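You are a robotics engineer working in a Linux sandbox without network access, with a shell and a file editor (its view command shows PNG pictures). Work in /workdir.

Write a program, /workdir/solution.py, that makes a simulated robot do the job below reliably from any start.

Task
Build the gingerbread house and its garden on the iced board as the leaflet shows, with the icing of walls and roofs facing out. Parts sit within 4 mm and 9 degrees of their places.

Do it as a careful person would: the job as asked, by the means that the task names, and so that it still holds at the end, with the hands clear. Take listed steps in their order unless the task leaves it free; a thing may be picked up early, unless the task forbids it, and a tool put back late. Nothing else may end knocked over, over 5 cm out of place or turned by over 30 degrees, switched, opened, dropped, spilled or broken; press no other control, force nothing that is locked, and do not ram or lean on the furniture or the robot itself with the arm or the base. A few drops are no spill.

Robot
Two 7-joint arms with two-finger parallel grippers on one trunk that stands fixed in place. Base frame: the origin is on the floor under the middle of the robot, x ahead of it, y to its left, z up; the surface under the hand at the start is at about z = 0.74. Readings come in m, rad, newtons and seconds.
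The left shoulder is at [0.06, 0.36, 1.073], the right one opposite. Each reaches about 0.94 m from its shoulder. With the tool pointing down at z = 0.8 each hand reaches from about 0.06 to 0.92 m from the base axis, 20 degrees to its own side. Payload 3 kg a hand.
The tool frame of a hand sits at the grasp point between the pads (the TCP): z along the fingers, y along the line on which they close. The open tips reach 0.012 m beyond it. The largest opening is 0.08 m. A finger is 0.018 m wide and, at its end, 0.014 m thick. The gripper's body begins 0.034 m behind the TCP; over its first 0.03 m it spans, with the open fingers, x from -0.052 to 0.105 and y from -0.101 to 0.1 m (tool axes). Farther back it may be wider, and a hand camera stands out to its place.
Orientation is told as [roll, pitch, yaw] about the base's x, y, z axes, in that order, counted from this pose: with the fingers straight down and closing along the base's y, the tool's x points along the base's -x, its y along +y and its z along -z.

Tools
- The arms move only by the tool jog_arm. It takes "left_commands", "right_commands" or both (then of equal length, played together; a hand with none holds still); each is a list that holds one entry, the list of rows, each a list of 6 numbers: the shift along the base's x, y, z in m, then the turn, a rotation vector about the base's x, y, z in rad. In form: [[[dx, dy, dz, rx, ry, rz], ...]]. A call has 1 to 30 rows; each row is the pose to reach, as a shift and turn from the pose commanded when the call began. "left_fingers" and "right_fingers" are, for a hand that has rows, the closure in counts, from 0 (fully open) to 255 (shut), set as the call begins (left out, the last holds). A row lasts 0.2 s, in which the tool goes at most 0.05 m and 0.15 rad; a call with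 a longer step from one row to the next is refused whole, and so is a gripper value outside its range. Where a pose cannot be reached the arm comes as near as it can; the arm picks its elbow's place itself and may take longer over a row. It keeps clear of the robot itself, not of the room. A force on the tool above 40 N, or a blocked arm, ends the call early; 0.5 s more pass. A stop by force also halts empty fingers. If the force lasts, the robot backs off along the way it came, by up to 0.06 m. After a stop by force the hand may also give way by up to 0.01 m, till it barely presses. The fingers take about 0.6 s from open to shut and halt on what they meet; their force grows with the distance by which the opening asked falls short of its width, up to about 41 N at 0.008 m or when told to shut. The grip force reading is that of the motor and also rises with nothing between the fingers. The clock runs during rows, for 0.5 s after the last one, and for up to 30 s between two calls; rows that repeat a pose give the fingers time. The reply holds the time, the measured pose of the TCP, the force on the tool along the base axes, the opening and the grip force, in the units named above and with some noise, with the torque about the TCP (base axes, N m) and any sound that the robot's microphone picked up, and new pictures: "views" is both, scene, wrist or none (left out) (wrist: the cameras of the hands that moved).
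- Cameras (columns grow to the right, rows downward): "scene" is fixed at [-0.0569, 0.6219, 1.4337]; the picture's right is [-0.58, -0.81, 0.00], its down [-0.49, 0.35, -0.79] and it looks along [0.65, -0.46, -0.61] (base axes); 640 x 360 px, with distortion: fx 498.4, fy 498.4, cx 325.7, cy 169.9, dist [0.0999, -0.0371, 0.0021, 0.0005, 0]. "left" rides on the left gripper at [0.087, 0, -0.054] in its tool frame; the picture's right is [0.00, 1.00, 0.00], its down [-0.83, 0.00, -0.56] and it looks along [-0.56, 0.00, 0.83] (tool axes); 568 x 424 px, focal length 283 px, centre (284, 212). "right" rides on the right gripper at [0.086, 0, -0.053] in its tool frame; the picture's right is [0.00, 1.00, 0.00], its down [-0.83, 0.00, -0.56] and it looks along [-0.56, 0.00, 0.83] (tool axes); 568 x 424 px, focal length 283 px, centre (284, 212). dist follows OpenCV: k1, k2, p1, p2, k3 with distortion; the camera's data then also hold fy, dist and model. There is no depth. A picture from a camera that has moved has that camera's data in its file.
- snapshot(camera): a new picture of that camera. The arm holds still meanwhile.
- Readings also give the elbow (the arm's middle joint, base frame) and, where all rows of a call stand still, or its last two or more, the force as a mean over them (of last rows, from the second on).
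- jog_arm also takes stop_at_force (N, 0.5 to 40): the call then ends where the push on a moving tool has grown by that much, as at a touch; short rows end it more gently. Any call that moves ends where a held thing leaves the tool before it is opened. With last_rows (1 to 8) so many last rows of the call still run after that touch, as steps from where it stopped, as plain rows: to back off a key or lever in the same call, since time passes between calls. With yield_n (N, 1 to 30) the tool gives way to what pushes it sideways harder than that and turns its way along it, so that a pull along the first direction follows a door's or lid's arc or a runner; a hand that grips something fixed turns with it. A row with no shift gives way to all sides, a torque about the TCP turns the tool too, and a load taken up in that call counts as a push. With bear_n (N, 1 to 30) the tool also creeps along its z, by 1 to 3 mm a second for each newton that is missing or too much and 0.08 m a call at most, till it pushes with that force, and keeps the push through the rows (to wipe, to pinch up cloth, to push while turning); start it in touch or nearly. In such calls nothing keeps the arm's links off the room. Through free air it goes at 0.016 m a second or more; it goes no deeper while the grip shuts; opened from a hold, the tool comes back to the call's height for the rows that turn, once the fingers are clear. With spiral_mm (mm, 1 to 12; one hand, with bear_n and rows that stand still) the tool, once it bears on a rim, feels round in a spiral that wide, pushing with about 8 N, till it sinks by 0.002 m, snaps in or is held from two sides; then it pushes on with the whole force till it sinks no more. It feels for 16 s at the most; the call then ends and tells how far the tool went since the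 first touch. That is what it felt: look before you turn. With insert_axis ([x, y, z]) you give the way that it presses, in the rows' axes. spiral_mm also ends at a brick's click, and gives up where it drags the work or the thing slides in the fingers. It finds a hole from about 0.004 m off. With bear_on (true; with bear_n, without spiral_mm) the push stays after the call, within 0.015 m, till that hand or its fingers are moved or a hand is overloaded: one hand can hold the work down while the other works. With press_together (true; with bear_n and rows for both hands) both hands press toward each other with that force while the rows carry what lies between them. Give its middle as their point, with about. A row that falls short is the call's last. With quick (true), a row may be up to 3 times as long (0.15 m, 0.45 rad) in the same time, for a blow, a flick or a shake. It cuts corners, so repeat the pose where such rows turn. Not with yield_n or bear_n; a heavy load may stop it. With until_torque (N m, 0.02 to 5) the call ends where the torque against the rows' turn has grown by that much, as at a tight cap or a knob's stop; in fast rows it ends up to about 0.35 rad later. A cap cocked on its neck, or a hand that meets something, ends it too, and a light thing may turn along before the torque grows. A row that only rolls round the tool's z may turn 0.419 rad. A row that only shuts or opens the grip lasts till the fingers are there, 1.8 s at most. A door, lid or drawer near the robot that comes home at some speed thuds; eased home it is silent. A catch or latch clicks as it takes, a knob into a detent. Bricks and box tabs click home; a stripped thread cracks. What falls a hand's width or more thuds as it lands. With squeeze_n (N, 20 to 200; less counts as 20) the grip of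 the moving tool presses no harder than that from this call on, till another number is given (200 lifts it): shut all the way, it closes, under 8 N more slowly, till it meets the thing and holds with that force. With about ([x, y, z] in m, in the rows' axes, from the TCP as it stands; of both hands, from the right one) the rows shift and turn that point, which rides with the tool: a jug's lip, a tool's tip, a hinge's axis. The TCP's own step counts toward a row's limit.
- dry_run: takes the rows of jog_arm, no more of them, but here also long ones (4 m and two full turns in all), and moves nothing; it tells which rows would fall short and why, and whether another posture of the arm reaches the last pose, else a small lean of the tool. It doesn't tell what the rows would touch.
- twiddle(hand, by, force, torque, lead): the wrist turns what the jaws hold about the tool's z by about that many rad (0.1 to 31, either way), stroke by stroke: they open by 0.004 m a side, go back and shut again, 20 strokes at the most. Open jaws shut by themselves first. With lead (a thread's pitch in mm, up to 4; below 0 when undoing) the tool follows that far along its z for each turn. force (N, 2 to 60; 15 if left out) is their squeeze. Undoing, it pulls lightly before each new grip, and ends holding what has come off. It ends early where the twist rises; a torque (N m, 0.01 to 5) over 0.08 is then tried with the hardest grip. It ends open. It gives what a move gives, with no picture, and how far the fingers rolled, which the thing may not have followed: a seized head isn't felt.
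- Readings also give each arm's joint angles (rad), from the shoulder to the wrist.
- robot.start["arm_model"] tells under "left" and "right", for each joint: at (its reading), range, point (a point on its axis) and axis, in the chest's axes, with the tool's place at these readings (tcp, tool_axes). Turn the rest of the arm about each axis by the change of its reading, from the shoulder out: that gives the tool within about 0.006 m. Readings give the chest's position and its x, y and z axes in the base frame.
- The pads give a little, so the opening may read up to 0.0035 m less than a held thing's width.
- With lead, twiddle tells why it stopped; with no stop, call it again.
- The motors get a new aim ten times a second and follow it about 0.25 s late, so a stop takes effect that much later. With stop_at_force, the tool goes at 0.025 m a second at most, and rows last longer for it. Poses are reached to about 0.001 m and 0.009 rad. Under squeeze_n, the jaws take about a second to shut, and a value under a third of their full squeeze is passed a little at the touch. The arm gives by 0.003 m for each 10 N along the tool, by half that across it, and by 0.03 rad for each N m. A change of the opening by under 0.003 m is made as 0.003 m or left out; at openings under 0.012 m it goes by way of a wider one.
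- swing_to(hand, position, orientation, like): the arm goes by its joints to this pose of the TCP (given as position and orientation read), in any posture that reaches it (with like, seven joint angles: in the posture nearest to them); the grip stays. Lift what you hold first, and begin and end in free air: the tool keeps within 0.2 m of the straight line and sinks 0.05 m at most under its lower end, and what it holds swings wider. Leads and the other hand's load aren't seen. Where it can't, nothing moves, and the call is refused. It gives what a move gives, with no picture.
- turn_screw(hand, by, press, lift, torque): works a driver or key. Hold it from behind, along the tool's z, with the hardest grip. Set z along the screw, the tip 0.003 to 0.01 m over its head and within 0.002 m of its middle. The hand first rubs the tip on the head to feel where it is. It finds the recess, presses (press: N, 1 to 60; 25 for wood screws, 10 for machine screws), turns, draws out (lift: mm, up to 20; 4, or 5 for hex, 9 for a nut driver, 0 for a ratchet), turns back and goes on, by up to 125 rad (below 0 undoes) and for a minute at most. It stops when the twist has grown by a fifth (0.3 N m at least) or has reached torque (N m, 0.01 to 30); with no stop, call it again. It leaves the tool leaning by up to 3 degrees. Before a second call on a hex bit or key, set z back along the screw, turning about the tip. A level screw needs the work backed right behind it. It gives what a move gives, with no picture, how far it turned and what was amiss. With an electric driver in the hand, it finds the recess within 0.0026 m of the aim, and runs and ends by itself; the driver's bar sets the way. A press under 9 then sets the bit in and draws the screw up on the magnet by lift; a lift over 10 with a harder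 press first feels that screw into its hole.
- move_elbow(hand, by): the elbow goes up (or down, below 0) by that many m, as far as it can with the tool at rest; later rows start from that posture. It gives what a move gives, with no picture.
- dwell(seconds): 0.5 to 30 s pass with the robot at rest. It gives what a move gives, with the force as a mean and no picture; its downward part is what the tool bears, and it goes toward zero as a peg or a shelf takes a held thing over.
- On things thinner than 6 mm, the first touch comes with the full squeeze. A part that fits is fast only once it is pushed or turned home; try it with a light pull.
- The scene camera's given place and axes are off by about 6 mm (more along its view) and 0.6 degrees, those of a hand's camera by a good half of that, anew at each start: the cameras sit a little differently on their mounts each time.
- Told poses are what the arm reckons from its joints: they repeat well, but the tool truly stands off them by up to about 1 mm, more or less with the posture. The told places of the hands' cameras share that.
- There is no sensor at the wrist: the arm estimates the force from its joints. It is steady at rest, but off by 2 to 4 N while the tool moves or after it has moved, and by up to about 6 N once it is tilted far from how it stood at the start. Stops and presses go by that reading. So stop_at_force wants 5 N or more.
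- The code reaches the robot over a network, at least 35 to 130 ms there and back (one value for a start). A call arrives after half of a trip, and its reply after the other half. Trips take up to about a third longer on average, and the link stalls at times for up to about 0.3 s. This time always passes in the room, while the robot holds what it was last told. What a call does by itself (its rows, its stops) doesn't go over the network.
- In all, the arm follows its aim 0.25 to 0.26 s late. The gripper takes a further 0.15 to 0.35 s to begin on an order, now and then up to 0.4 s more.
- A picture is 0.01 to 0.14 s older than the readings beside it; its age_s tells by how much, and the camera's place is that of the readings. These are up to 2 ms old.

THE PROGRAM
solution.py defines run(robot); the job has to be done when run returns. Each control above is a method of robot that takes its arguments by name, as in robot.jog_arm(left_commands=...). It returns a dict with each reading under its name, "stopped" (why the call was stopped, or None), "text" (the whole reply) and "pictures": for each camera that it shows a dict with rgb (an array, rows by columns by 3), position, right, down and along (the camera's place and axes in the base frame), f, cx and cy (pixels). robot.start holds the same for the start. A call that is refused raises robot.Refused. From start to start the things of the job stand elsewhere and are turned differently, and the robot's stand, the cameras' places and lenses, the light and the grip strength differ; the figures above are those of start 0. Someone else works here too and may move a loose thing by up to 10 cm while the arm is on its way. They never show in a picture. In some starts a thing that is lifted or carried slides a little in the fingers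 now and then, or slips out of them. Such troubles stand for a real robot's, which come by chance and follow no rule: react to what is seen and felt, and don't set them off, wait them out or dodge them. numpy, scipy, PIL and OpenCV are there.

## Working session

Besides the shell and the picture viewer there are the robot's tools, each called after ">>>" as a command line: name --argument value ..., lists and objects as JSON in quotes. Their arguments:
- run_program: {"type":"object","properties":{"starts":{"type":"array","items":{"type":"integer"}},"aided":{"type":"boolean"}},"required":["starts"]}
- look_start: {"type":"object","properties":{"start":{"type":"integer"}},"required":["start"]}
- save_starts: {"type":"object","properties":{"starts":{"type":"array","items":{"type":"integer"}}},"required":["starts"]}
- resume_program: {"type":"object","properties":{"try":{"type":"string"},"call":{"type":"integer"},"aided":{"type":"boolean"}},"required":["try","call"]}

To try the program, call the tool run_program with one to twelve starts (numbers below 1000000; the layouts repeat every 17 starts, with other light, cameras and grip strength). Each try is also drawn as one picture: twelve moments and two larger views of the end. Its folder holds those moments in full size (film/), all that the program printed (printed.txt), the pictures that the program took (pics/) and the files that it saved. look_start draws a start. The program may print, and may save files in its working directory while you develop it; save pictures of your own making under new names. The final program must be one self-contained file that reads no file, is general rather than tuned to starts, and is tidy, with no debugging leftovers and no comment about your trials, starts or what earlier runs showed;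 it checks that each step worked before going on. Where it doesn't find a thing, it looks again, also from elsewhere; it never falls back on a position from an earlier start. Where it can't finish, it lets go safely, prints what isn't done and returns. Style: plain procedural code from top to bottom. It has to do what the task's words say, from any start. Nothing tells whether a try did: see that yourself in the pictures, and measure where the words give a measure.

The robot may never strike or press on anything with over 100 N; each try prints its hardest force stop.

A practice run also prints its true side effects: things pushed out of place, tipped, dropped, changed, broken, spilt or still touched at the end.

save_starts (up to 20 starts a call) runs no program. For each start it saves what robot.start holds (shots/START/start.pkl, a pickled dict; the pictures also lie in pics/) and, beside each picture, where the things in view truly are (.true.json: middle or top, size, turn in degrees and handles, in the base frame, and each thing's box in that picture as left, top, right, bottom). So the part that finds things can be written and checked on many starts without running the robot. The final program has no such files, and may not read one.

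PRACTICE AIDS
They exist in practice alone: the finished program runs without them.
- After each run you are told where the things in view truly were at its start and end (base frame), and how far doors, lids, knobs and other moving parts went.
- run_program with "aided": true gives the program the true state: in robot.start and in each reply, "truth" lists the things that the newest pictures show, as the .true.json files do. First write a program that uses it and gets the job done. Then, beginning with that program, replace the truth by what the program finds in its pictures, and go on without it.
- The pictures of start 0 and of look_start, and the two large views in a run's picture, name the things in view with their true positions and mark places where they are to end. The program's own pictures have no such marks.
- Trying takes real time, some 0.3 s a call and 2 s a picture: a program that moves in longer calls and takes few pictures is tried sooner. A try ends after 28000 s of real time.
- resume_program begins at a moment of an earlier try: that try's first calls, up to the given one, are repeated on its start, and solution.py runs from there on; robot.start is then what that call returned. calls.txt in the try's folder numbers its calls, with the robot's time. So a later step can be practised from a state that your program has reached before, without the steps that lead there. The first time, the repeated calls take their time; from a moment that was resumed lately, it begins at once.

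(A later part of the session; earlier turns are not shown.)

```bash
cd /workdir && cat src/d_arm.py
```

```text
# ---------------------------------------------------------------------------------------------------
# The arms: their shape, their reach and their moves
# ---------------------------------------------------------------------------------------------------

FULL_OPENING = 80 * MM
SQUEEZE = 20                      # newtons; gingerbread cracks in a harder grip
TOUCH = 7                         # newtons at which a careful move stops
FINGERS_DOWN = np.diag([-1.0, 1.0, -1.0])
PALM = np.array([[(-23, -103, -50), (23, 103, -33)], [(-35, -106, -105), (35, 106, -50)],
                 [(-53, -23, -94), (-30, 23, -42)], [(66, -24, -64), (105, 24, -41)], [(66, -24, -90), (115, 24, -60)],
                 [(30, -12, -115), (90, 12, -66)], [(-50, -50, -250), (50, 50, -105)]]) * MM
FINGER = np.array([[(-9, 0, -10), (9, 14.5, 10.5)], [(-10.5, 0, -22), (10.5, 21, -10)],
                   [(-10.5, 0, -36), (10.5, 27, -22)]]) * MM
LINK_RADIUS = 68 * MM
HANDS_APART = 9 * MM              # what a travelling hand keeps from the other one
OUT_OF_REACH = "out of reach"
ROUTES = [(room * MM, back, rise, draw) for room, back in ((18, 0), (18, 0.06), (8, 0), (8, 0.04))
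          for rise in (0, 0.02, 0.04, 0.06, 0.09, 0.12, 0.16, 0.2, 0.26) for draw in (0, 0.3)]
PARKS = [(0.55, 0.2, 0.3), (0.45, 0.3, 0.34), (0.42, 0.04, 0.3), (0.3, 0.4, 0.38)]
BOX_CORNERS = np.indices((2, 2, 2)).reshape(3, -1).T


class Dropped(Trouble):
    """The held part has left the fingers."""


def hand_boxes(opening):
    finger = FINGER + (0, min(opening, FULL_OPENING) / 2, 0)
    return np.concatenate([finger, np.sort(finger * (1, -1, 1), axis=1), PALM])


def box_corners(boxes):
    return boxes[:, BOX_CORNERS, [0, 1, 2]].reshape(-1, 3)


def box_points(boxes, spacing):
    grids = [np.stack(np.meshgrid(*[np.linspace(a, b, int((b - a) / spacing) + 2) for a, b in box.T]), -1)
             for box in boxes]
    return np.vstack([grid[np.isclose(grid[..., None, :], box).any((-1, -2))] for grid, box in zip(grids, boxes)])


def tool_pose(job, hand):
    rotation = Rotation.from_euler("xyz", job.reading[hand + "_orientation"]).as_matrix()
    return frame(rotation @ FINGERS_DOWN, job.reading[hand + "_position"] + job.bias[hand])


def joint_angles(job, hand):
    return np.array(job.reading[hand + "_joint angles"])


def plain_posture(joints):
    """The same posture of the arm, with the shoulder turned back if it has swung over."""
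    if abs(joints[2]) < np.pi / 2:
        return joints
    return np.r_[joints[0] - np.pi * np.sign(joints[0]), -joints[1], joints[2] - np.pi * np.sign(joints[2]), joints[3:]]


def forward(arm, joints):
    """For rows of joint angles: the tool's poses, and a point on each joint's axis with that axis."""
    moved = np.tile(np.eye(4), (len(joints), 1, 1))
    points, axes = np.zeros((2, len(joints), 7, 3))
    for k, (point, axis) in enumerate(zip(arm["points"], arm["axes"])):
        points[:, k] = moved[:, :3, :3] @ point + moved[:, :3, 3]
        axes[:, k] = moved[:, :3, :3] @ axis
        angle = (joints[:, k] - arm["at"][k])[:, None, None]
        cross = np.cross(np.eye(3), axis)
        step = np.tile(np.eye(4), (len(joints), 1, 1))
        step[:, :3, :3] += np.sin(angle) * cross + (1 - np.cos(angle)) * (cross @ cross)
        step[:, :3, 3] = point - step[:, :3, :3] @ point
        moved = moved @ step
    return moved @ arm["tool"], points, axes


def read_arm(start, hand):
    model = start["arm_model"][hand]
    chest = frame(np.array(start["chest axes"]).T, start["chest position"])
    ranges = np.array(model["range"])
    limits = ranges + (0.1, -0.1)
    limits[3, 0], limits[5, 0] = 0.66, 0.2     # short of the stretched elbow and the stretched wrist
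    return dict(at=np.array(model["at"]), limits=limits, ranges=ranges, points=carry(chest, np.array(model["point"])),
                axes=unit(np.array(model["axis"]) @ chest[:3, :3].T),
                tool=chest @ frame(Rotation.from_matrix(np.array(model["tool_axes"]).T).as_matrix(), model["tcp"]))


def solve_joints(arm, poses, joints=None, bounds="limits"):
    """Joint angles for each of the poses, and a cost of that posture: infinite where there is none."""
    low, high = arm[bounds].T
    if not len(poses):
        return np.zeros((0, 7)), np.zeros(0)
    if joints is None:
        wrist = poses[:, :3, 3] - 0.2 * poses[:, :3, 2] - arm["points"][0]
        swing = -np.arctan2(wrist[:, 1], wrist[:, 0])
        upright = poses[:, :3, :3] @ FINGERS_DOWN
        roll = np.arctan2(upright[:, 1, 0] - upright[:, 0, 1], upright[:, 0, 0] + upright[:, 1, 1]) + swing
        middle = (low[6] + high[6]) / 2
        joints = np.tile([0, 0.4, 0, 1.8, 0, 1.0, 0], (len(poses), 1))
        joints[:, 0], joints[:, 6] = swing, (roll - middle + np.pi) % (2 * np.pi) - np.pi + middle
    joints = np.clip(joints, low, high)
    ease = np.array([1, 1, 0.25, 1, 1, 1, 1])
    solved, active = np.zeros(len(poses), bool), np.arange(len(poses))
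    for _ in range(30):
        tools, points, axes = forward(arm, joints[active])
        miss = np.c_[(poses[active, :3, 3] - tools[:, :3, 3]) * 3, rotation_vector(poses[active] @ inverse(tools))]
        done = np.linalg.norm(miss, axis=1) < 0.003
        solved[active[done]] = True
        effect = np.concatenate([np.cross(axes, tools[:, None, :3, 3] - points) * 3, axes], 2)[~done]
        active, miss = active[~done], miss[~done]
        if not len(active):
            break
        weighted = effect * ease[:, None]
        step = (weighted @ np.linalg.solve(np.swapaxes(effect, 1, 2) @ weighted + 0.002 * np.eye(6),
                                           miss[..., None]))[..., 0]
        step /= np.maximum(np.abs(step).max(1, keepdims=True) / 0.4, 1)
        joints[active] = np.clip(joints[active] + step, low, high)
    room = np.minimum(joints - low, high - joints)
    cost = np.sum(np.maximum(1 - room / 0.4, 0) ** 2, 1) + 0.15 * (joints[:, 2] ** 2 + joints[:, 4] ** 2)
    return joints, np.where(solved, cost, np.inf)


def link_balls(arm, joints):
    """For rows of joint angles, the middles of balls that cover the forearm and the wrist."""
    _, points, _ = forward(arm, joints)
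    forearm = [points[:, 3] + (points[:, 5] - points[:, 3]) * share for share in np.linspace(0, 1, 6)]
    return np.stack(forearm + [points[:, 6]], 1)


def surroundings(job, without=(), other_than=None):
    """What a hand has to keep clear of: points with a margin each, and the big flat things.

    Where the hand is named, that includes the other arm. While a part is missing, it includes all the room
    in which that part could stand."""
    things = [thing for thing in standing_things(job) if not among(thing, without)]
    groups = [(carry(thing["pose"], thing["shape"]["skin"]), thing.get("margin", 0)) for thing in things]
    if other_than:
        other = OTHER[other_than]
        groups += hand_points(tool_pose(job, other), job.reading[other + "_opening"], HANDS_APART)
        groups.append((link_balls(job.arms[other], joint_angles(job, other)[None])[0], LINK_RADIUS))
        if job.held[other]:
            groups.append((carry(job.held[other]["pose"], job.held[other]["shape"]["skin"]), 3 * MM))
    floor = job.table + UNSEEN_HEIGHT * bool(missing_parts(job))
    return gather(floor, groups, [thing for thing in things if thing["shape"]["radius"] > 0.15])


@cache
def hand_skin(millimetres):
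    """Points on the fingers and points on the palm, for an opening in whole millimetres."""
    boxes = hand_boxes(millimetres * MM)
    return box_points(boxes[:6], 7 * MM), box_points(boxes[6:], 18 * MM)


def hand_points(pose, opening, margin=2 * MM):
    fingers, palm = hand_skin(round(opening / MM))
    return [(carry(pose, fingers), margin), (carry(pose, palm), margin + 10 * MM)]


def gather(table, groups, slabs=()):
    groups = [(np.full((1, 3), -9.0), 0)] + groups
    return SimpleNamespace(points=np.vstack([points for points, _ in groups]), table=table, slabs=slabs,
                           margins=np.concatenate([np.full(len(points), margin) for points, margin in groups]))


def boxes_clearance(around, pose, boxes, horizon=25 * MM):
    """How far the boxes, given in the frame of the pose, stay from the surroundings, up to the horizon."""
    local = (around.points - pose[:3, 3]) @ pose[:3, :3]
    reach = (horizon + around.margins)[:, None]
    near = ((local > boxes[:, 0].min(0) - reach) & (local < boxes[:, 1].max(0) + reach)).all(1)
    corners = carry(pose, box_corners(boxes))
    gaps = [horizon, corners[:, 2].min() - around.table]
    gaps += [box_distance(slab["shape"]["box"][None], carry(inverse(slab["pose"]), corners)).min()
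             - slab.get("margin", 0) for slab in around.slabs]
    if near.any():
        gaps.append((box_distance(boxes, local[near]) - around.margins[near]).min())
    return min(gaps)


def links_clearance(around, balls):
    gaps = np.linalg.norm(around.points[::4, None] - balls[-3:], axis=2).min(1) - around.margins[::4]
    wide = around.margins >= LINK_RADIUS
    arms = np.linalg.norm(around.points[wide, None] - balls, axis=2).min(initial=1) - LINK_RADIUS
    return min(gaps.min(), arms, balls[:, 2].min() - around.table) - LINK_RADIUS


def setbacks_at(job, hand, tools, radius):
    """For each pose of the tool, how often things have gone wrong with the hand about there."""
    return sum((np.abs(tools - tool)[:, :3] < (0.35, 0.35, 0.35, radius)).all((1, 2)) for tool in job.setbacks[hand])


def rows_to(job, hand, poses):
    """The poses as rows of a call: shifts and turns from the pose that the hand was last sent to."""
    rows = np.c_[poses[:, :3, 3] - job.aim[hand][:3, 3], rotation_vector(poses @ inverse(job.aim[hand]))]
    for last, row in zip(rows, rows[1:]):
        long_way = row[3:] - 2 * np.pi * unit(row[3:])
        if np.linalg.norm(long_way - last[3:]) < np.linalg.norm(row[3:] - last[3:]):
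            row[3:] = long_way
    return rows


def blend(a, b, share):
    rotation = turn(*rotation_vector(b @ inverse(a)) * share) @ a
    return frame(rotation[:3, :3], a[:3, 3] + (b[:3, 3] - a[:3, 3]) * share)


def subdivide(start, poses, step, swing):
    """A path from the start through the poses, in steps no longer than step that turn no more than swing."""
    path = []
    for a, b in zip([start] + list(poses), poses):
        distance, angle = gap_between(a, b)
        count = int(max(distance / step, angle / swing)) + 1
        path += [blend(a, b, (k + 1) / count) for k in range(count)]


def jog(job, hand, poses, **options):
    """One call of jog_arm. Keeps track of where the hand was sent, and of what it holds."""
    options[hand + "_commands"] = [rows_to(job, hand, poses).tolist()]
    try:
        job.reading = job.robot.jog_arm(squeeze_n=SQUEEZE, **options)
    except job.robot.Refused as refusal:
        raise Blocked(f"a move of the {hand} hand was refused: {refusal}") from None
    now, stopped = tool_pose(job, hand), job.reading["stopped"]
    lag = np.r_[poses[-1][:3, 3] - now[:3, 3], rotation_vector(poses[-1] @ inverse(now))]
    bounds = np.repeat([0.6 * MM, 0.006], 3)
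    lag = np.zeros(6) if stopped else np.clip(lag, -bounds, bounds)
    job.aim[hand] = frame((turn(*lag[3:]) @ now)[:3, :3], now[:3, 3] + lag[:3])
    part = job.held[hand]
    if part:
        part["pose"] = shifted(now @ job.in_hand[hand], job.sag[hand])
        if "left the tool" in str(stopped) or job.reading[hand + "_opening"] < 2 * MM:
            job.held[hand] = None
            raise Dropped(f"the {part['kind']} slipped out of the {hand} hand")
    return stopped


def follow(job, hand, poses, step, **options):
    """Moves the hand through the poses. Gives why it was stopped, if it was."""
    path = subdivide(job.aim[hand], poses, step, 0.11)
    while len(path):
        turned = np.linalg.norm(rows_to(job, hand, path[:30])[:, 3:], axis=1)
        count = np.argmax(turned > 2.2) if turned.max() > 2.2 else 30
        stopped = jog(job, hand, path[:count], **options)
        if stopped:
            return stopped
        if gap_between(job.aim[hand], path[:count][-1])[0] > 4 * MM or gap_between(job.aim[hand], path[:count][-1])[1] > 0.03:
            return OUT_OF_REACH
        path = path[count:]
    return None


def set_opening(job, hand, opening):
    """Opens the fingers that far, or shuts them on what lies between them, and waits till they are there."""
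    counts = int(round(255 * (1 - np.clip(opening / FULL_OPENING, 0, 1))))
    jog(job, hand, job.aim[hand][None], **{hand + "_fingers": counts})
    for _ in range(4):
        before = job.reading[hand + "_opening"]
        if opening and abs(before - opening) < 1.5 * MM:
            break
        jog(job, hand, job.aim[hand][None])
        if abs(job.reading[hand + "_opening"] - before) < 0.4 * MM:
            break
    return job.reading[hand + "_opening"]


def robot_agrees(job, hand, path):
    """Asks the robot whether it can take the hand along the path."""
    picks = np.unique(np.linspace(len(path) - 1, 0, 30).round().astype(int))
    try:
        reply = job.robot.dry_run(**{hand + "_commands": [rows_to(job, hand, path)[picks].tolist()]})
    except job.robot.Refused:
        return False
    return "fall short" not in reply["text"]


def path_is_clear(job, hand, path, seeds, around, opening, room):
    """Whether the hand, its arm and its load keep that much room along the path. They may have less at its ends."""
    joints, cost = solve_joints(job.arms[hand], path, seeds, "ranges")
    if not np.isfinite(cost[2:]).all():
        return False
    balls, boxes, part = link_balls(job.arms[hand], joints), hand_boxes(opening), job.held[hand]
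    tests = [lambda k: boxes_clearance(around, path[k], boxes), lambda k: links_clearance(around, balls[k])]
    if part:
        tests.append(lambda k: boxes_clearance(around, path[k] @ job.in_hand[hand], part["shape"]["box"][None]))
    along = np.r_[0, np.cumsum(np.linalg.norm(np.diff(path[:, :3, 3], axis=0), axis=1))]
    growth = 300 * room ** 2
    for test in tests:
        needed = np.minimum(test(0) + growth * along, test(-1) + growth * (along[-1] - along))
        needed = np.minimum(needed - 1 * MM, room)
        if test(-1) < -1 * MM or any(test(k) < needed[k] for k in np.argsort(np.abs(along - along[-1] / 2))):
            return False
    return True


def find_route(job, hand, goal, around, opening):
    """Stretches that take the hand to the goal: straight if that is free, else back, up, across and down."""
    arm, start = job.arms[hand], job.aim[hand]
    target, cost = solve_joints(arm, goal[None])
    if not np.isfinite(cost[0]):
        return None
    now = plain_posture(joint_angles(job, hand))
    count = int(max(np.abs(target - now).max() / 0.1, gap_between(start, goal)[0] / 0.02)) + 2
    shares = np.linspace(0, 1, count + 1)[1:]
    joints = now + (target - now) * shares[:, None]
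    across = forward(arm, joints)[0]
    across[-1] = goal
    lowest, asked = min(start[2, 3], goal[2, 3]), 0
    for room, back, rise, draw in ROUTES:
        backs = [pose @ shift(z=-back) for pose in (start, goal)]
        ends = [shifted(pose, max(lowest + rise - pose[2, 3], 0) * (UP + draw * unit(arm["points"][0] - pose[:3, 3])))
                for pose in backs]
        across[:, :3, 3] = ends[0][:3, 3] + (ends[1][:3, 3] - ends[0][:3, 3]) * shares[:, None]
        across[:, :3, 3] += np.outer(np.sin(np.pi * shares), unit(arm["points"][0] - across[count // 2, :3, 3])) * draw / 5
        stretches = [subdivide(start, [backs[0], ends[0]], 15 * MM, 1), across, subdivide(ends[1], [backs[1], goal], 15 * MM, 1)]
        path = np.concatenate([start[None], *stretches])
        seeds = np.concatenate([np.tile(now, (len(stretches[0]) + 1, 1)), joints, np.tile(target, (len(stretches[2]), 1))])
        if asked < 8 and path_is_clear(job, hand, path, seeds, around, opening, room):
            asked += 1
            if robot_agrees(job, hand, path):
                thinned = across[np.unique(np.linspace(count - 1, 0, max(count // 2, 1)).round().astype(int))]
                return [backs[:1], ends[:1], list(thinned), backs[1:], [goal]]
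    return None


def try_travel(job, hand, goal, opening=None):
    """Takes the hand to the goal by a clear route, if there is one. Empty fingers narrow before, or widen after."""
    now = job.reading[hand + "_opening"]
    opening = now if opening is None else opening
    route = find_route(job, hand, goal, surroundings(job, other_than=hand), min(now, opening))
    if route is None:
        return False
    if opening < now - 1 * MM:
        set_opening(job, hand, opening)
    for stretch in route:
        if gap_between(job.aim[hand], stretch[-1])[0] > 1.5 * MM or gap_between(job.aim[hand], stretch[-1])[1] > 0.015:
            stopped = follow(job, hand, stretch, 30 * MM if job.held[hand] else 45 * MM)
            if stopped:
                raise (Blocked if stopped == OUT_OF_REACH else Trouble)(f"the {hand} hand was stopped on its way: {stopped}")
    if opening > now + 1 * MM:
        set_opening(job, hand, opening)
    return True


def park(job, hand):
    """Takes the hand to its own side, well above the table. A load stays over the table, and low."""
    shoulder = job.arms[hand]["points"][0]
    goals = [frame(FINGERS_DOWN, (shoulder[0] + ahead, shoulder[1] + SIDE[hand] * out, job.table + height))
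             for ahead, out, height in PARKS]
    if job.held[hand]:
        goals = [frame(rotation, carry(job.board["pose"], np.array([-0.05, SIDE[hand] * out, 0.2])))
                 for rotation in (job.aim[hand][:3, :3], FINGERS_DOWN) for out in (0.2, 0.3)]
    parked = any(gap_between(job.aim[hand], goal)[0] < 5 * MM or try_travel(job, hand, goal) for goal in goals)
    if parked and not job.held[hand] and is_twisted(job, hand):
        untwist(job, hand)
    return parked


def is_twisted(job, hand):
    return np.abs(joint_angles(job, hand)[[0, 2, 4]]).max() > 2


def untwist(job, hand):
    """Brings the parked arm back to its usual posture."""
    usual = solve_joints(job.arms[hand], job.aim[hand][None])[0][0]
    try:
        job.reading = job.robot.swing_to(hand=hand, position=list(job.reading[hand + "_position"]),
                                         orientation=list(job.reading[hand + "_orientation"]), like=usual.tolist())
    except job.robot.Refused:
        return
    job.aim[hand] = tool_pose(job, hand)


def travel(job, hand, goal, opening=None):
    """Takes the hand to the goal. The other hand makes way if it has to."""
    if try_travel(job, hand, goal, opening):
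        return
    if not job.held[OTHER[hand]] and park(job, OTHER[hand]) and try_travel(job, hand, goal, opening):
        return
    if not (park(job, hand) and try_travel(job, hand, goal, opening)):
        raise Blocked(f"the {hand} hand finds no way")
```

```bash
cd /workdir && cat src/j_work.py src/i_track.py
```

```text
# ---------------------------------------------------------------------------------------------------
# Taking, passing and placing a part
# ---------------------------------------------------------------------------------------------------

ABOVE_MOUTH = 3 * MM              # where a part stops for a last look before it goes in
ABOVE_SEAT = 0.6 * MM             # where it is let go: a part that is pressed down springs over
STIFFNESS = 13.5 / MM             # newtons by which a part is squeezed thinner, unless it is held by its faces
FEEL = np.array([(0, 0), (0, 1), (0, -1), (1, 0), (-1, 0), (0, 0), (1, 1), (-1, -1), (1, -1), (-1, 1),
                 (0, 2), (0, -2), (2, 0), (-2, 0)]) * 0.9 * MM


def watch(job, hold, shape, also=None):
    """Aims the free hand's camera at the hold's stop, from another side than the camera of the hand that works there."""
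    hand, stop = OTHER[hold.hand], hold.stop
    tool = stop.pose @ hold.grip
    keep_off = [gather(job.table, room_taken(job, each, shape)) for each in (hold, also) if each]
    target = carry(stop.pose, shape["middle"]) + stop.up * stop.rise / 2
    cameras = cameras_around(target, np.array([0.19, 0.24, 0.3, 0.38]))
    own = unit(target - (tool @ job.lens[hold.hand])[:3, 3])
    cost = 1.5 * (cameras.along @ own) ** 2 + 1.5 * np.abs(np.log(cameras.distance / 0.19)) + 0.1 * np.abs(cameras.roll)
    cost += np.abs(cameras.dip - 35 * DEG) + shape["plate"] * (1 - np.abs(cameras.along @ stop.pose[:3, 1]))
    points = carry(shifted(stop.pose, stop.up * (stop.rise + ABOVE_MOUTH)), shape["skin"][::7])
    points = np.vstack([points, points - stop.up * stop.rise])
    blockers = [(thing["shape"]["faces"], thing["pose"]) for thing in parts_near(job, target, 0.2)]
    blockers.append(([face for box in hand_boxes(hold.width) for face in box_faces(box)], shifted(tool, stop.up * stop.rise)))
    if not (aim_camera(job, hand, cameras, cost, points, blockers, keep_off) or park(job, hand)):
        raise Blocked(f"the {hand} hand cannot make way")
    job.watching = hand, job.aim[hand], stop.pose


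def is_watching(job, hold):
    return (job.watching and job.watching[0] == OTHER[hold.hand] and gap_between(job.watching[2], hold.stop.pose)[0] < 0.01
            and gap_between(job.watching[1], job.aim[job.watching[0]])[0] < 0.01)


def fit_held(job, hand, views):
    """Fits the part that the hand holds. It may have slid and turned between the pads."""
    part, shape = job.held[hand], job.held[hand]["shape"]
    if job.width[hand] > 7 * MM:
        squeezed = min(job.reading[hand + "_grasp_force"], SQUEEZE) / STIFFNESS
        shape = squashed(shape, inverse(job.in_hand[hand]), 1 - squeezed / job.width[hand])
    tool = shifted(tool_pose(job, hand), job.sag[hand])
    play = 1 if job.width[hand] < 7 * MM else 3
    spread = np.array([4 * MM, play * 0.3 * MM, 4 * MM, play * 0.005, 0.07, play * 0.005])
    fit = tracked_fit(job, shape, tool @ job.in_hand[hand], [in_scene(job, view, [part]) for view in views], spread, tool, 20)
    if is_doubtful(fit):
        raise Trouble(f"the {part['kind']} is not seen well in the {hand} hand")
    part["pose"], job.in_hand[hand] = fit.pose, inverse(tool) @ fit.pose


def both_views(job, hand):
    return [on_board(job, take_view(job, each)) for each in (hand, OTHER[hand])]


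def measure_held(job, hand):
    """Sees with both cameras where the held part is against the board."""
    views = both_views(job, hand)
    job.sag[hand] = views[0]["sag"]
    fit_held(job, hand, views)


def grip_gently(job, hand, width):
    """Closes the fingers to a little under a soft part's width, or under what is left of it. Gives whether they hold it."""
    for under in (2 * MM, 4 * MM):
        if set_opening(job, hand, width - under) > width - under + 0.7 * MM and job.reading[hand + "_grasp_force"] > 2:
            return job.reading[hand + "_opening"] < width + 2.5 * MM
        set_opening(job, hand, width + 4 * MM)
    return False


def close_on(job, part, hold, tool):
    """Comes in along the fingers, with care, and shuts them on the part."""
    hand = hold.hand
    stopped = follow(job, hand, [tool @ shift(z=-35 * MM), tool @ shift(z=-15 * MM)], 5 * MM, stop_at_force=TOUCH)
    stopped = stopped or follow(job, hand, [tool], 2 * MM, stop_at_force=TOUCH)
    if stopped and gap_between(job.aim[hand], tool)[0] < 4 * MM:
        stopped = follow(job, hand, [job.aim[hand] @ shift(z=-0.7 * MM)], 2 * MM)
    if not stopped:
        low, high = (2.5 * MM, FULL_OPENING) if hasattr(hold, "rough") else hold.width + np.array([-4.5, 2.5]) * MM
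        if grip_gently(job, hand, hold.width) if "soft" in part["shape"] else low < set_opening(job, hand, 0) < high:
            short = (inverse(tool_pose(job, hand)) @ tool)[:3, 3] * (1, 0, 1)
            job.held[hand], job.width[hand], job.sag[hand] = part, hold.width, np.zeros(3)
            job.in_hand[hand] = shifted(inverse(hold.grip), short)
            return
        set_opening(job, hand, hold.width + SPARE)
    follow(job, hand, [tool @ shift(z=-STAND_OFF)], 10 * MM)
    raise Trouble(f"the {hand} hand did not get hold of the {part['kind']}: {stopped or 'wrong width'}")


def approach(job, hold, pose):
    """Takes the hand to where it waits before it grips the part at this pose, with the fingers just wide enough."""
    spare = hold.stop.spare if hasattr(hold, "stop") else SPARE
    travel(job, hold.hand, pose @ hold.grip @ shift(z=-STAND_OFF), min(hold.width + spare, FULL_OPENING))


def take(job, part, hold):
    """Looks at the resting part from close by, grips it and lifts it."""
    hand, stop, shape = hold.hand, hold.stop, part["shape"]
    views = [in_scene(job, take_view(job, hand), [part])]
    spread = np.array([2 * MM, 2 * MM, 0.5 * MM, 0.015, 0.015, 0.03])
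    fit = tracked_fit(job, shape, part["pose"], views, spread, shift(*middle_of(part)), 6)
    if is_doubtful(fit) or misfit(shape, fit.pose, part["pose"])[0] > 5 * MM:
        raise Trouble(f"the {part['kind']} is not where it was")
    change = fit.pose @ inverse(part["pose"])
    if is_round(shape):
        change = shift(*carry(change, middle_of(part)) - middle_of(part))
    part["pose"] = change @ part["pose"]
    if is_racked(job, part):
        job.stands.append(shift(*part["pose"][:2, 3], job.table + RACK_FLOOR) @ turn(z=heading_of(part["pose"])))
    close_on(job, part, hold, change @ stop.pose @ hold.grip)
    stopped = follow(job, hand, [shifted(job.aim[hand], stop.lift)], 5 * MM, stop_at_force=2 * TOUCH)
    if stopped:
        let_go(job, hand)
        raise Trouble(f"the {part['kind']} is stuck: {stopped}")


def let_go(job, hand, spare=RELEASE):
    """Opens the fingers a little, and draws them back."""
    job.held[hand] = None
    set_opening(job, hand, job.width[hand] + spare)
    follow(job, hand, [job.aim[hand] @ shift(z=-STAND_OFF)], 8 * MM)


def set_down(job, hand):
    """Lowers the held part onto a free spot of the table, however it hangs in the fingers, and lets go."""
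    if not job.held[OTHER[hand]]:
        park(job, OTHER[hand])
    any(try_travel(job, hand, shifted(tool, HOVER * UP)) for tool in laying_poses(job, hand))
    part, tips = job.held[hand], carry(job.aim[hand], box_corners(hand_boxes(job.width[hand] + SPARE)))
    height = min(lowest_corner(part["shape"], part["pose"][None])[0], tips[:, 2].min() - 1 * MM) - job.table
    follow(job, hand, [shifted(job.aim[hand], (1 * MM - height) * UP)], 2 * MM, stop_at_force=TOUCH)
    let_go(job, hand, SPARE)


def hand_over(job, part, giver, taker, meeting):
    """Passes the part from the giving hand to the taker's hold."""
    park(job, taker.hand)
    travel(job, giver, meeting @ inverse(job.in_hand[giver]))
    approach(job, taker, meeting)
    job.sag[giver] = np.zeros(3)
    fit_held(job, giver, [take_view(job, hand) for hand in (giver, taker.hand)])
    if not hands_fit_together(SimpleNamespace(grip=inverse(job.in_hand[giver]), width=job.width[giver]), taker):
        raise Trouble(f"the {part['kind']} has slid in the {giver} hand")
    close_on(job, part, taker, part["pose"] @ taker.grip)
    let_go(job, giver, SPARE)
    park(job, giver)


def bring_to(job, hand, pose):
    """The tool's pose that brings the held part to this pose. The hand first turns, if that is worth it."""
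    part = job.held[hand]
    pose = nearest_twin(part["shape"], part["pose"], pose)
    if gap_between(pose, part["pose"])[1] * part["shape"]["radius"] > 0.4 * MM:
        turned = frame(pose[:3, :3], part["pose"][:3, 3] + 1 * MM * UP) @ inverse(job.in_hand[hand])
        follow(job, hand, [turned], 5 * MM)
    return frame(job.aim[hand][:3, :3], tool_pose(job, hand)[:3, 3] + pose[:3, 3] - part["pose"][:3, 3])


def put(job, part, hold):
    """Carries the part to the hold's stop, sets it in by sight and touch, and lets go."""
    hand, stop, shape = hold.hand, hold.stop, part["shape"]
    travel(job, hand, shifted(stop.pose, stop.lift) @ inverse(job.in_hand[hand]))
    if not is_watching(job, hold):
        watch(job, hold, shape)
    measure_held(job, hand)
    around, drop = surroundings(job, [part]), stop.up * (stop.rise + ABOVE_MOUTH)
    for feel in FEEL @ turn(z=-heading_of(stop.pose))[:2, :3]:
        if stop_clearance(around, stop.pose @ inverse(job.in_hand[hand]), hold.width, stop) < -1 * MM:
            raise Trouble(f"the {part['kind']} has slid too far in the {hand} hand")
        mouth = shifted(stop.pose, drop + feel)
        for _ in range(3):
            follow(job, hand, [bring_to(job, hand, mouth)], 4 * MM, stop_at_force=TOUCH)
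            measure_held(job, hand)
            if corner_gap(shape, part["pose"], mouth) < 2 * MM:
                break
        above = bring_to(job, hand, mouth)
        if follow(job, hand, [above, shifted(above, ABOVE_SEAT * stop.up - drop)], 2 * MM, stop_at_force=TOUCH):
            follow(job, hand, [shifted(job.aim[hand], ABOVE_SEAT * UP)], 2 * MM)
        measure_held(job, hand)
        if corner_gap(shape, part["pose"], stop.pose) < 3.5 * MM:
            let_go(job, hand)
            return
        follow(job, hand, [shifted(above, 2 * MM * stop.up)], 5 * MM, stop_at_force=2 * TOUCH)
    job.doubts.append(stop.pose[:3, 3])
    raise Trouble(f"the {part['kind']} does not go in")


def corner_gap(shape, pose, goal):
    """The farthest that any corner of the part is from where it should be."""
    corners = [carry(each, shape["corners"]) for each in (pose, nearest_twin(shape, pose, goal))]
    return np.linalg.norm(corners[0] - corners[1], axis=1).max()


def check_placed(job, part, hand):
    """Sees how the part that was just let go has come to rest, and whether its neighbours have stayed."""
    views = both_views(job, hand)
    fit = tracked_fit(job, part["shape"], part["pose"], [in_scene(job, view, [part]) for view in views],
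                      np.repeat([2 * MM, 0.04], 3), shift(*middle_of(part)), 8)
    if is_doubtful(fit):
        raise Trouble(f"the {part['kind']} has not stayed where it was let go")
    part["pose"] = settled(job, part["shape"], fit.pose)
    glance_over(job, views)


def move_part(job, part, plan):
    """Makes one leg of the part's way. Holds and viewpoints that led to trouble are noted as setbacks."""
    hand = plan.first.hand
    try:
        if not job.held[hand]:
            for each in HANDS:
                if is_twisted(job, each):
                    park(job, each)
            approach(job, plan.first, plan.first.stop.pose)
            if plan.last:
                watch(job, plan.last, part["shape"], plan.first)
            elif not park(job, OTHER[hand]):
                raise Blocked(f"the {OTHER[hand]} hand cannot make way")
            take(job, part, plan.first)
        if plan.last:
            put(job, part, plan.last)
            check_placed(job, part, hand)
        elif hasattr(plan.first, "rough"):
            set_down(job, hand)
        else:
            hand_over(job, part, hand, plan.taker, plan.meeting)
    except Trouble:
        job.setbacks[hand] += [hold.stop.pose @ hold.grip for hold in (plan.first, plan.last) if hasattr(hold, "stop")]
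        job.setbacks[OTHER[hand]].append(job.aim[OTHER[hand]])
        job.watching = None
        raise


def push(job, part, plan):
    """Slides the part along the table with a finger."""
    hand = plan.hand
    park(job, OTHER[hand])
    travel(job, hand, plan.start @ shift(z=-STAND_OFF), plan.opening)
    follow(job, hand, [plan.start, shifted(plan.start, plan.stroke)], 3 * MM, stop_at_force=TOUCH)
    follow(job, hand, [shifted(job.aim[hand], -0.1 * plan.stroke) @ shift(z=-STAND_OFF)], 8 * MM)
    part["pose"] = shifted(part["pose"], plan.stroke)
# ---------------------------------------------------------------------------------------------------
# Keeping track of the parts
# ---------------------------------------------------------------------------------------------------

SEATED = 3 * MM, 6 * DEG          # how near its place a part has to be seen
WIDE_LOOKS = [(0.04, 0.33, 0, 45, 0.38), (-0.08, 0.36, 0, 80, 0.33), (0.05, 0.38, 75, 48, 0.35),
              (0.17, 0.33, 10, 80, 0.3), (0.07, 0.33, -75, 48, 0.36)]
WIDER_LOOKS = [(-0.1, 0.12, -20, 75, 0.3), (0.15, 0.12, -30, 65, 0.3), (0.1, 0.55, 40, 60, 0.33),
               (-0.1, 0.55, 40, 75, 0.33), (-0.02, 0.3, 130, 60, 0.3)]


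def middle_of(part):
    return carry(part["pose"], part["shape"]["middle"])


def missing_parts(job):
    return [part for part in job.parts if part["pose"] is None]


def parts_near(job, point, radius):
    return [part for part in resting_parts(job) if np.linalg.norm(middle_of(part) - point) < radius + part["shape"]["radius"]]


def nearest_twin(shape, pose, goal):
    """Of all poses that serve as the goal, the one that is turned most like the pose."""
    if is_round(shape):
        relative = inverse(goal) @ pose
        return goal @ turn(z=np.arctan2(relative[1, 0] - relative[0, 1], relative[0, 0] + relative[1, 1]))
    return min((goal @ twin for twin in shape["twins"]), key=lambda twin: gap_between(twin, pose)[1])


def misfit(shape, pose, goal):
    """How far a part's middle is from where it should be, and by what angle the part is turned."""
    centre = shift(*shape["middle"])
    return gap_between(pose @ centre, nearest_twin(shape, pose, goal) @ centre)


def part_in_place(job, step):
    for part in resting_parts(job):
        if part["kind"] == step["kind"]:
            distance, angle = misfit(part["shape"], part["pose"], job.board["pose"] @ step["pose"])
            if distance < SEATED[0] and angle < SEATED[1]:
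                return part
    return None


def on_board(job, view):
    """The view with its camera set right by the board's edges, and the sag: how that moves the hand's tool."""
    spread = np.repeat([0.5 * MM, 0.001], 3)
    seen = fit_pose(BOARD, job.board["pose"], [in_scene(job, view, [job.board])], spread, (4, 3, 2, 2), view["camera"])[0]
    change, tool = job.board["pose"] @ inverse(seen), view["told_tool"][:3, 3]
    return dict(view, camera=change @ view["camera"], sag=carry(change, tool) - tool)


def look_around(job, point, looks=((-70, 42), (0, 80), (15, 42), (90, 50)), distance=0.24):
    """Views of a point from several sides, by the free hands."""
    views = []
    for hand in [hand for hand in HANDS if not job.held[hand]]:
        if not job.held[OTHER[hand]]:
            park(job, OTHER[hand])
        views += [look_at(job, hand, point, SIDE[hand] * heading * DEG, dip * DEG, distance) for heading, dip in looks]
    return [on_board(job, view) for view in views if view]


def look_over_table(job, looks):
    """Views of the table on both sides of the board."""
    views = []
    for hand in [hand for hand in HANDS if not job.held[hand]]:
        for ahead, out, heading, dip, distance in looks:
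            target = np.r_[job.board["pose"][:2, 3] + (ahead, SIDE[hand] * out), job.table + 0.02]
            views.append(look_at(job, hand, target, SIDE[hand] * heading * DEG, dip * DEG, distance))
        park(job, hand)
    return [view for view in views if view]


def fit_in_place(job, part, views):
    """The fit of a resting part at its pose, in the views that show it best."""
    views = best_views([in_scene(job, view, [part]) for view in views], middle_of(part), 6)
    return max((judged_fit(part["shape"], part["pose"], views, np.repeat([spread * MM, spread * 0.015], 3), reaches)
                for spread, reaches in ((0.3, (2.5, 2, 2)), (1, (4, 3, 2, 2)))), key=lambda fit: fit.sureness)


def glance_over(job, views, doubt=0.12):
    """Notes the places of nearby parts that these views speak against, for a closer look."""
    for part in resting_parts(job):
        close = [view for view in views if np.linalg.norm(view["camera"][:3, 3] - middle_of(part)) < 0.36]
        fit = close and fit_in_place(job, part, close)
        if fit and fit.sureness < doubt and fit.evidence > 60:
            job.doubts += [middle_of(part)] * all(np.linalg.norm(middle_of(part) - place) > 0.08 for place in job.doubts)


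def review(job, part, views, doubt):
    """Checks a resting part in views from all round. It gets a new pose if it has moved, and none if it is gone."""
    shape, pose, stayed = part["shape"], part["pose"], fit_in_place(job, part, views)
    if stayed.sureness > SURE and misfit(shape, stayed.pose, pose)[0] < 1.5 * MM or stayed.evidence < 40:
        return
    starts = [stayed.pose] + [pose @ turn(x=angle * DEG) for angle in (-12, 12) if shape["plate"]]
    moved = max((refit(job, shape, start, stayed.views, [part]) for start in starts), key=lambda fit: fit.merit)
    if moved.sureness > max(SURE, stayed.sureness + 0.2) and moved.evidence > 0.7 * stayed.evidence:
        part["pose"] = settled(job, shape, moved.pose)
    elif stayed.sureness > SURE:
        part["pose"] = settled(job, shape, stayed.pose)
    elif stayed.sureness < doubt:
        part["pose"] = None


def search_near(job, point, views):
    """Looks for missing parts around a point, in views of it, and checks the other parts there."""
    hints = []
    for doubt, needed in ((0.1, SURE), (0.25, LIKELY)):
        for part in parts_near(job, point, 0.15):
            review(job, part, views, doubt)
        hints = search_missing(job, views, point, np.array([0.16, 0.16, 0.16]), needed)
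    return hints


def find_parts(job, places=()):
    """Looks at the places, and then farther afield, till no part is missing."""
    places, looks = list(places), [WIDE_LOOKS, WIDER_LOOKS]
    for _ in range(10):
        if places:
            place = places.pop(0)
            hints = search_near(job, place, look_around(job, place))
            places += [hint for hint in hints if np.linalg.norm(hint - place) > 0.05][:1]
        elif looks and missing_parts(job):
            job.overview += look_over_table(job, looks.pop(0))
            places = search_table(job)
        if not missing_parts(job):
            break
    job.overview = []


def search_table(job):
    return search_missing(job, job.overview, job.board["pose"][:3, 3] + (0.03, 0, 0), np.array([0.3, 0.7, 0.1]), SURE)


def survey(job):
    """Finds the board, the leaflet, the racks and all parts. The plates in the racks help to calibrate the cameras."""
    close = find_board(job)
    wide = look_over_table(job, WIDE_LOOKS)
    job.leaflet.update(pose=find_leaflet(job, close + wide[::len(WIDE_LOOKS)]), margin=3 * MM)
    job.overview = wide + close[::3]
    search_table(job)
    job.fixtures += racks_under(job, job.parts)
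    calibrate(job, close + wide, [job.board] + [part for part in job.parts if is_racked(job, part)], (4, 3, 3, 2, 2, 2))
    for part in resting_parts(job):
        part["pose"] = settled(job, part["shape"], part["pose"])
    if missing_parts(job):
        find_parts(job, search_table(job))
    job.fixtures[2:] = racks_under(job, job.parts)
    job.overview = []
```

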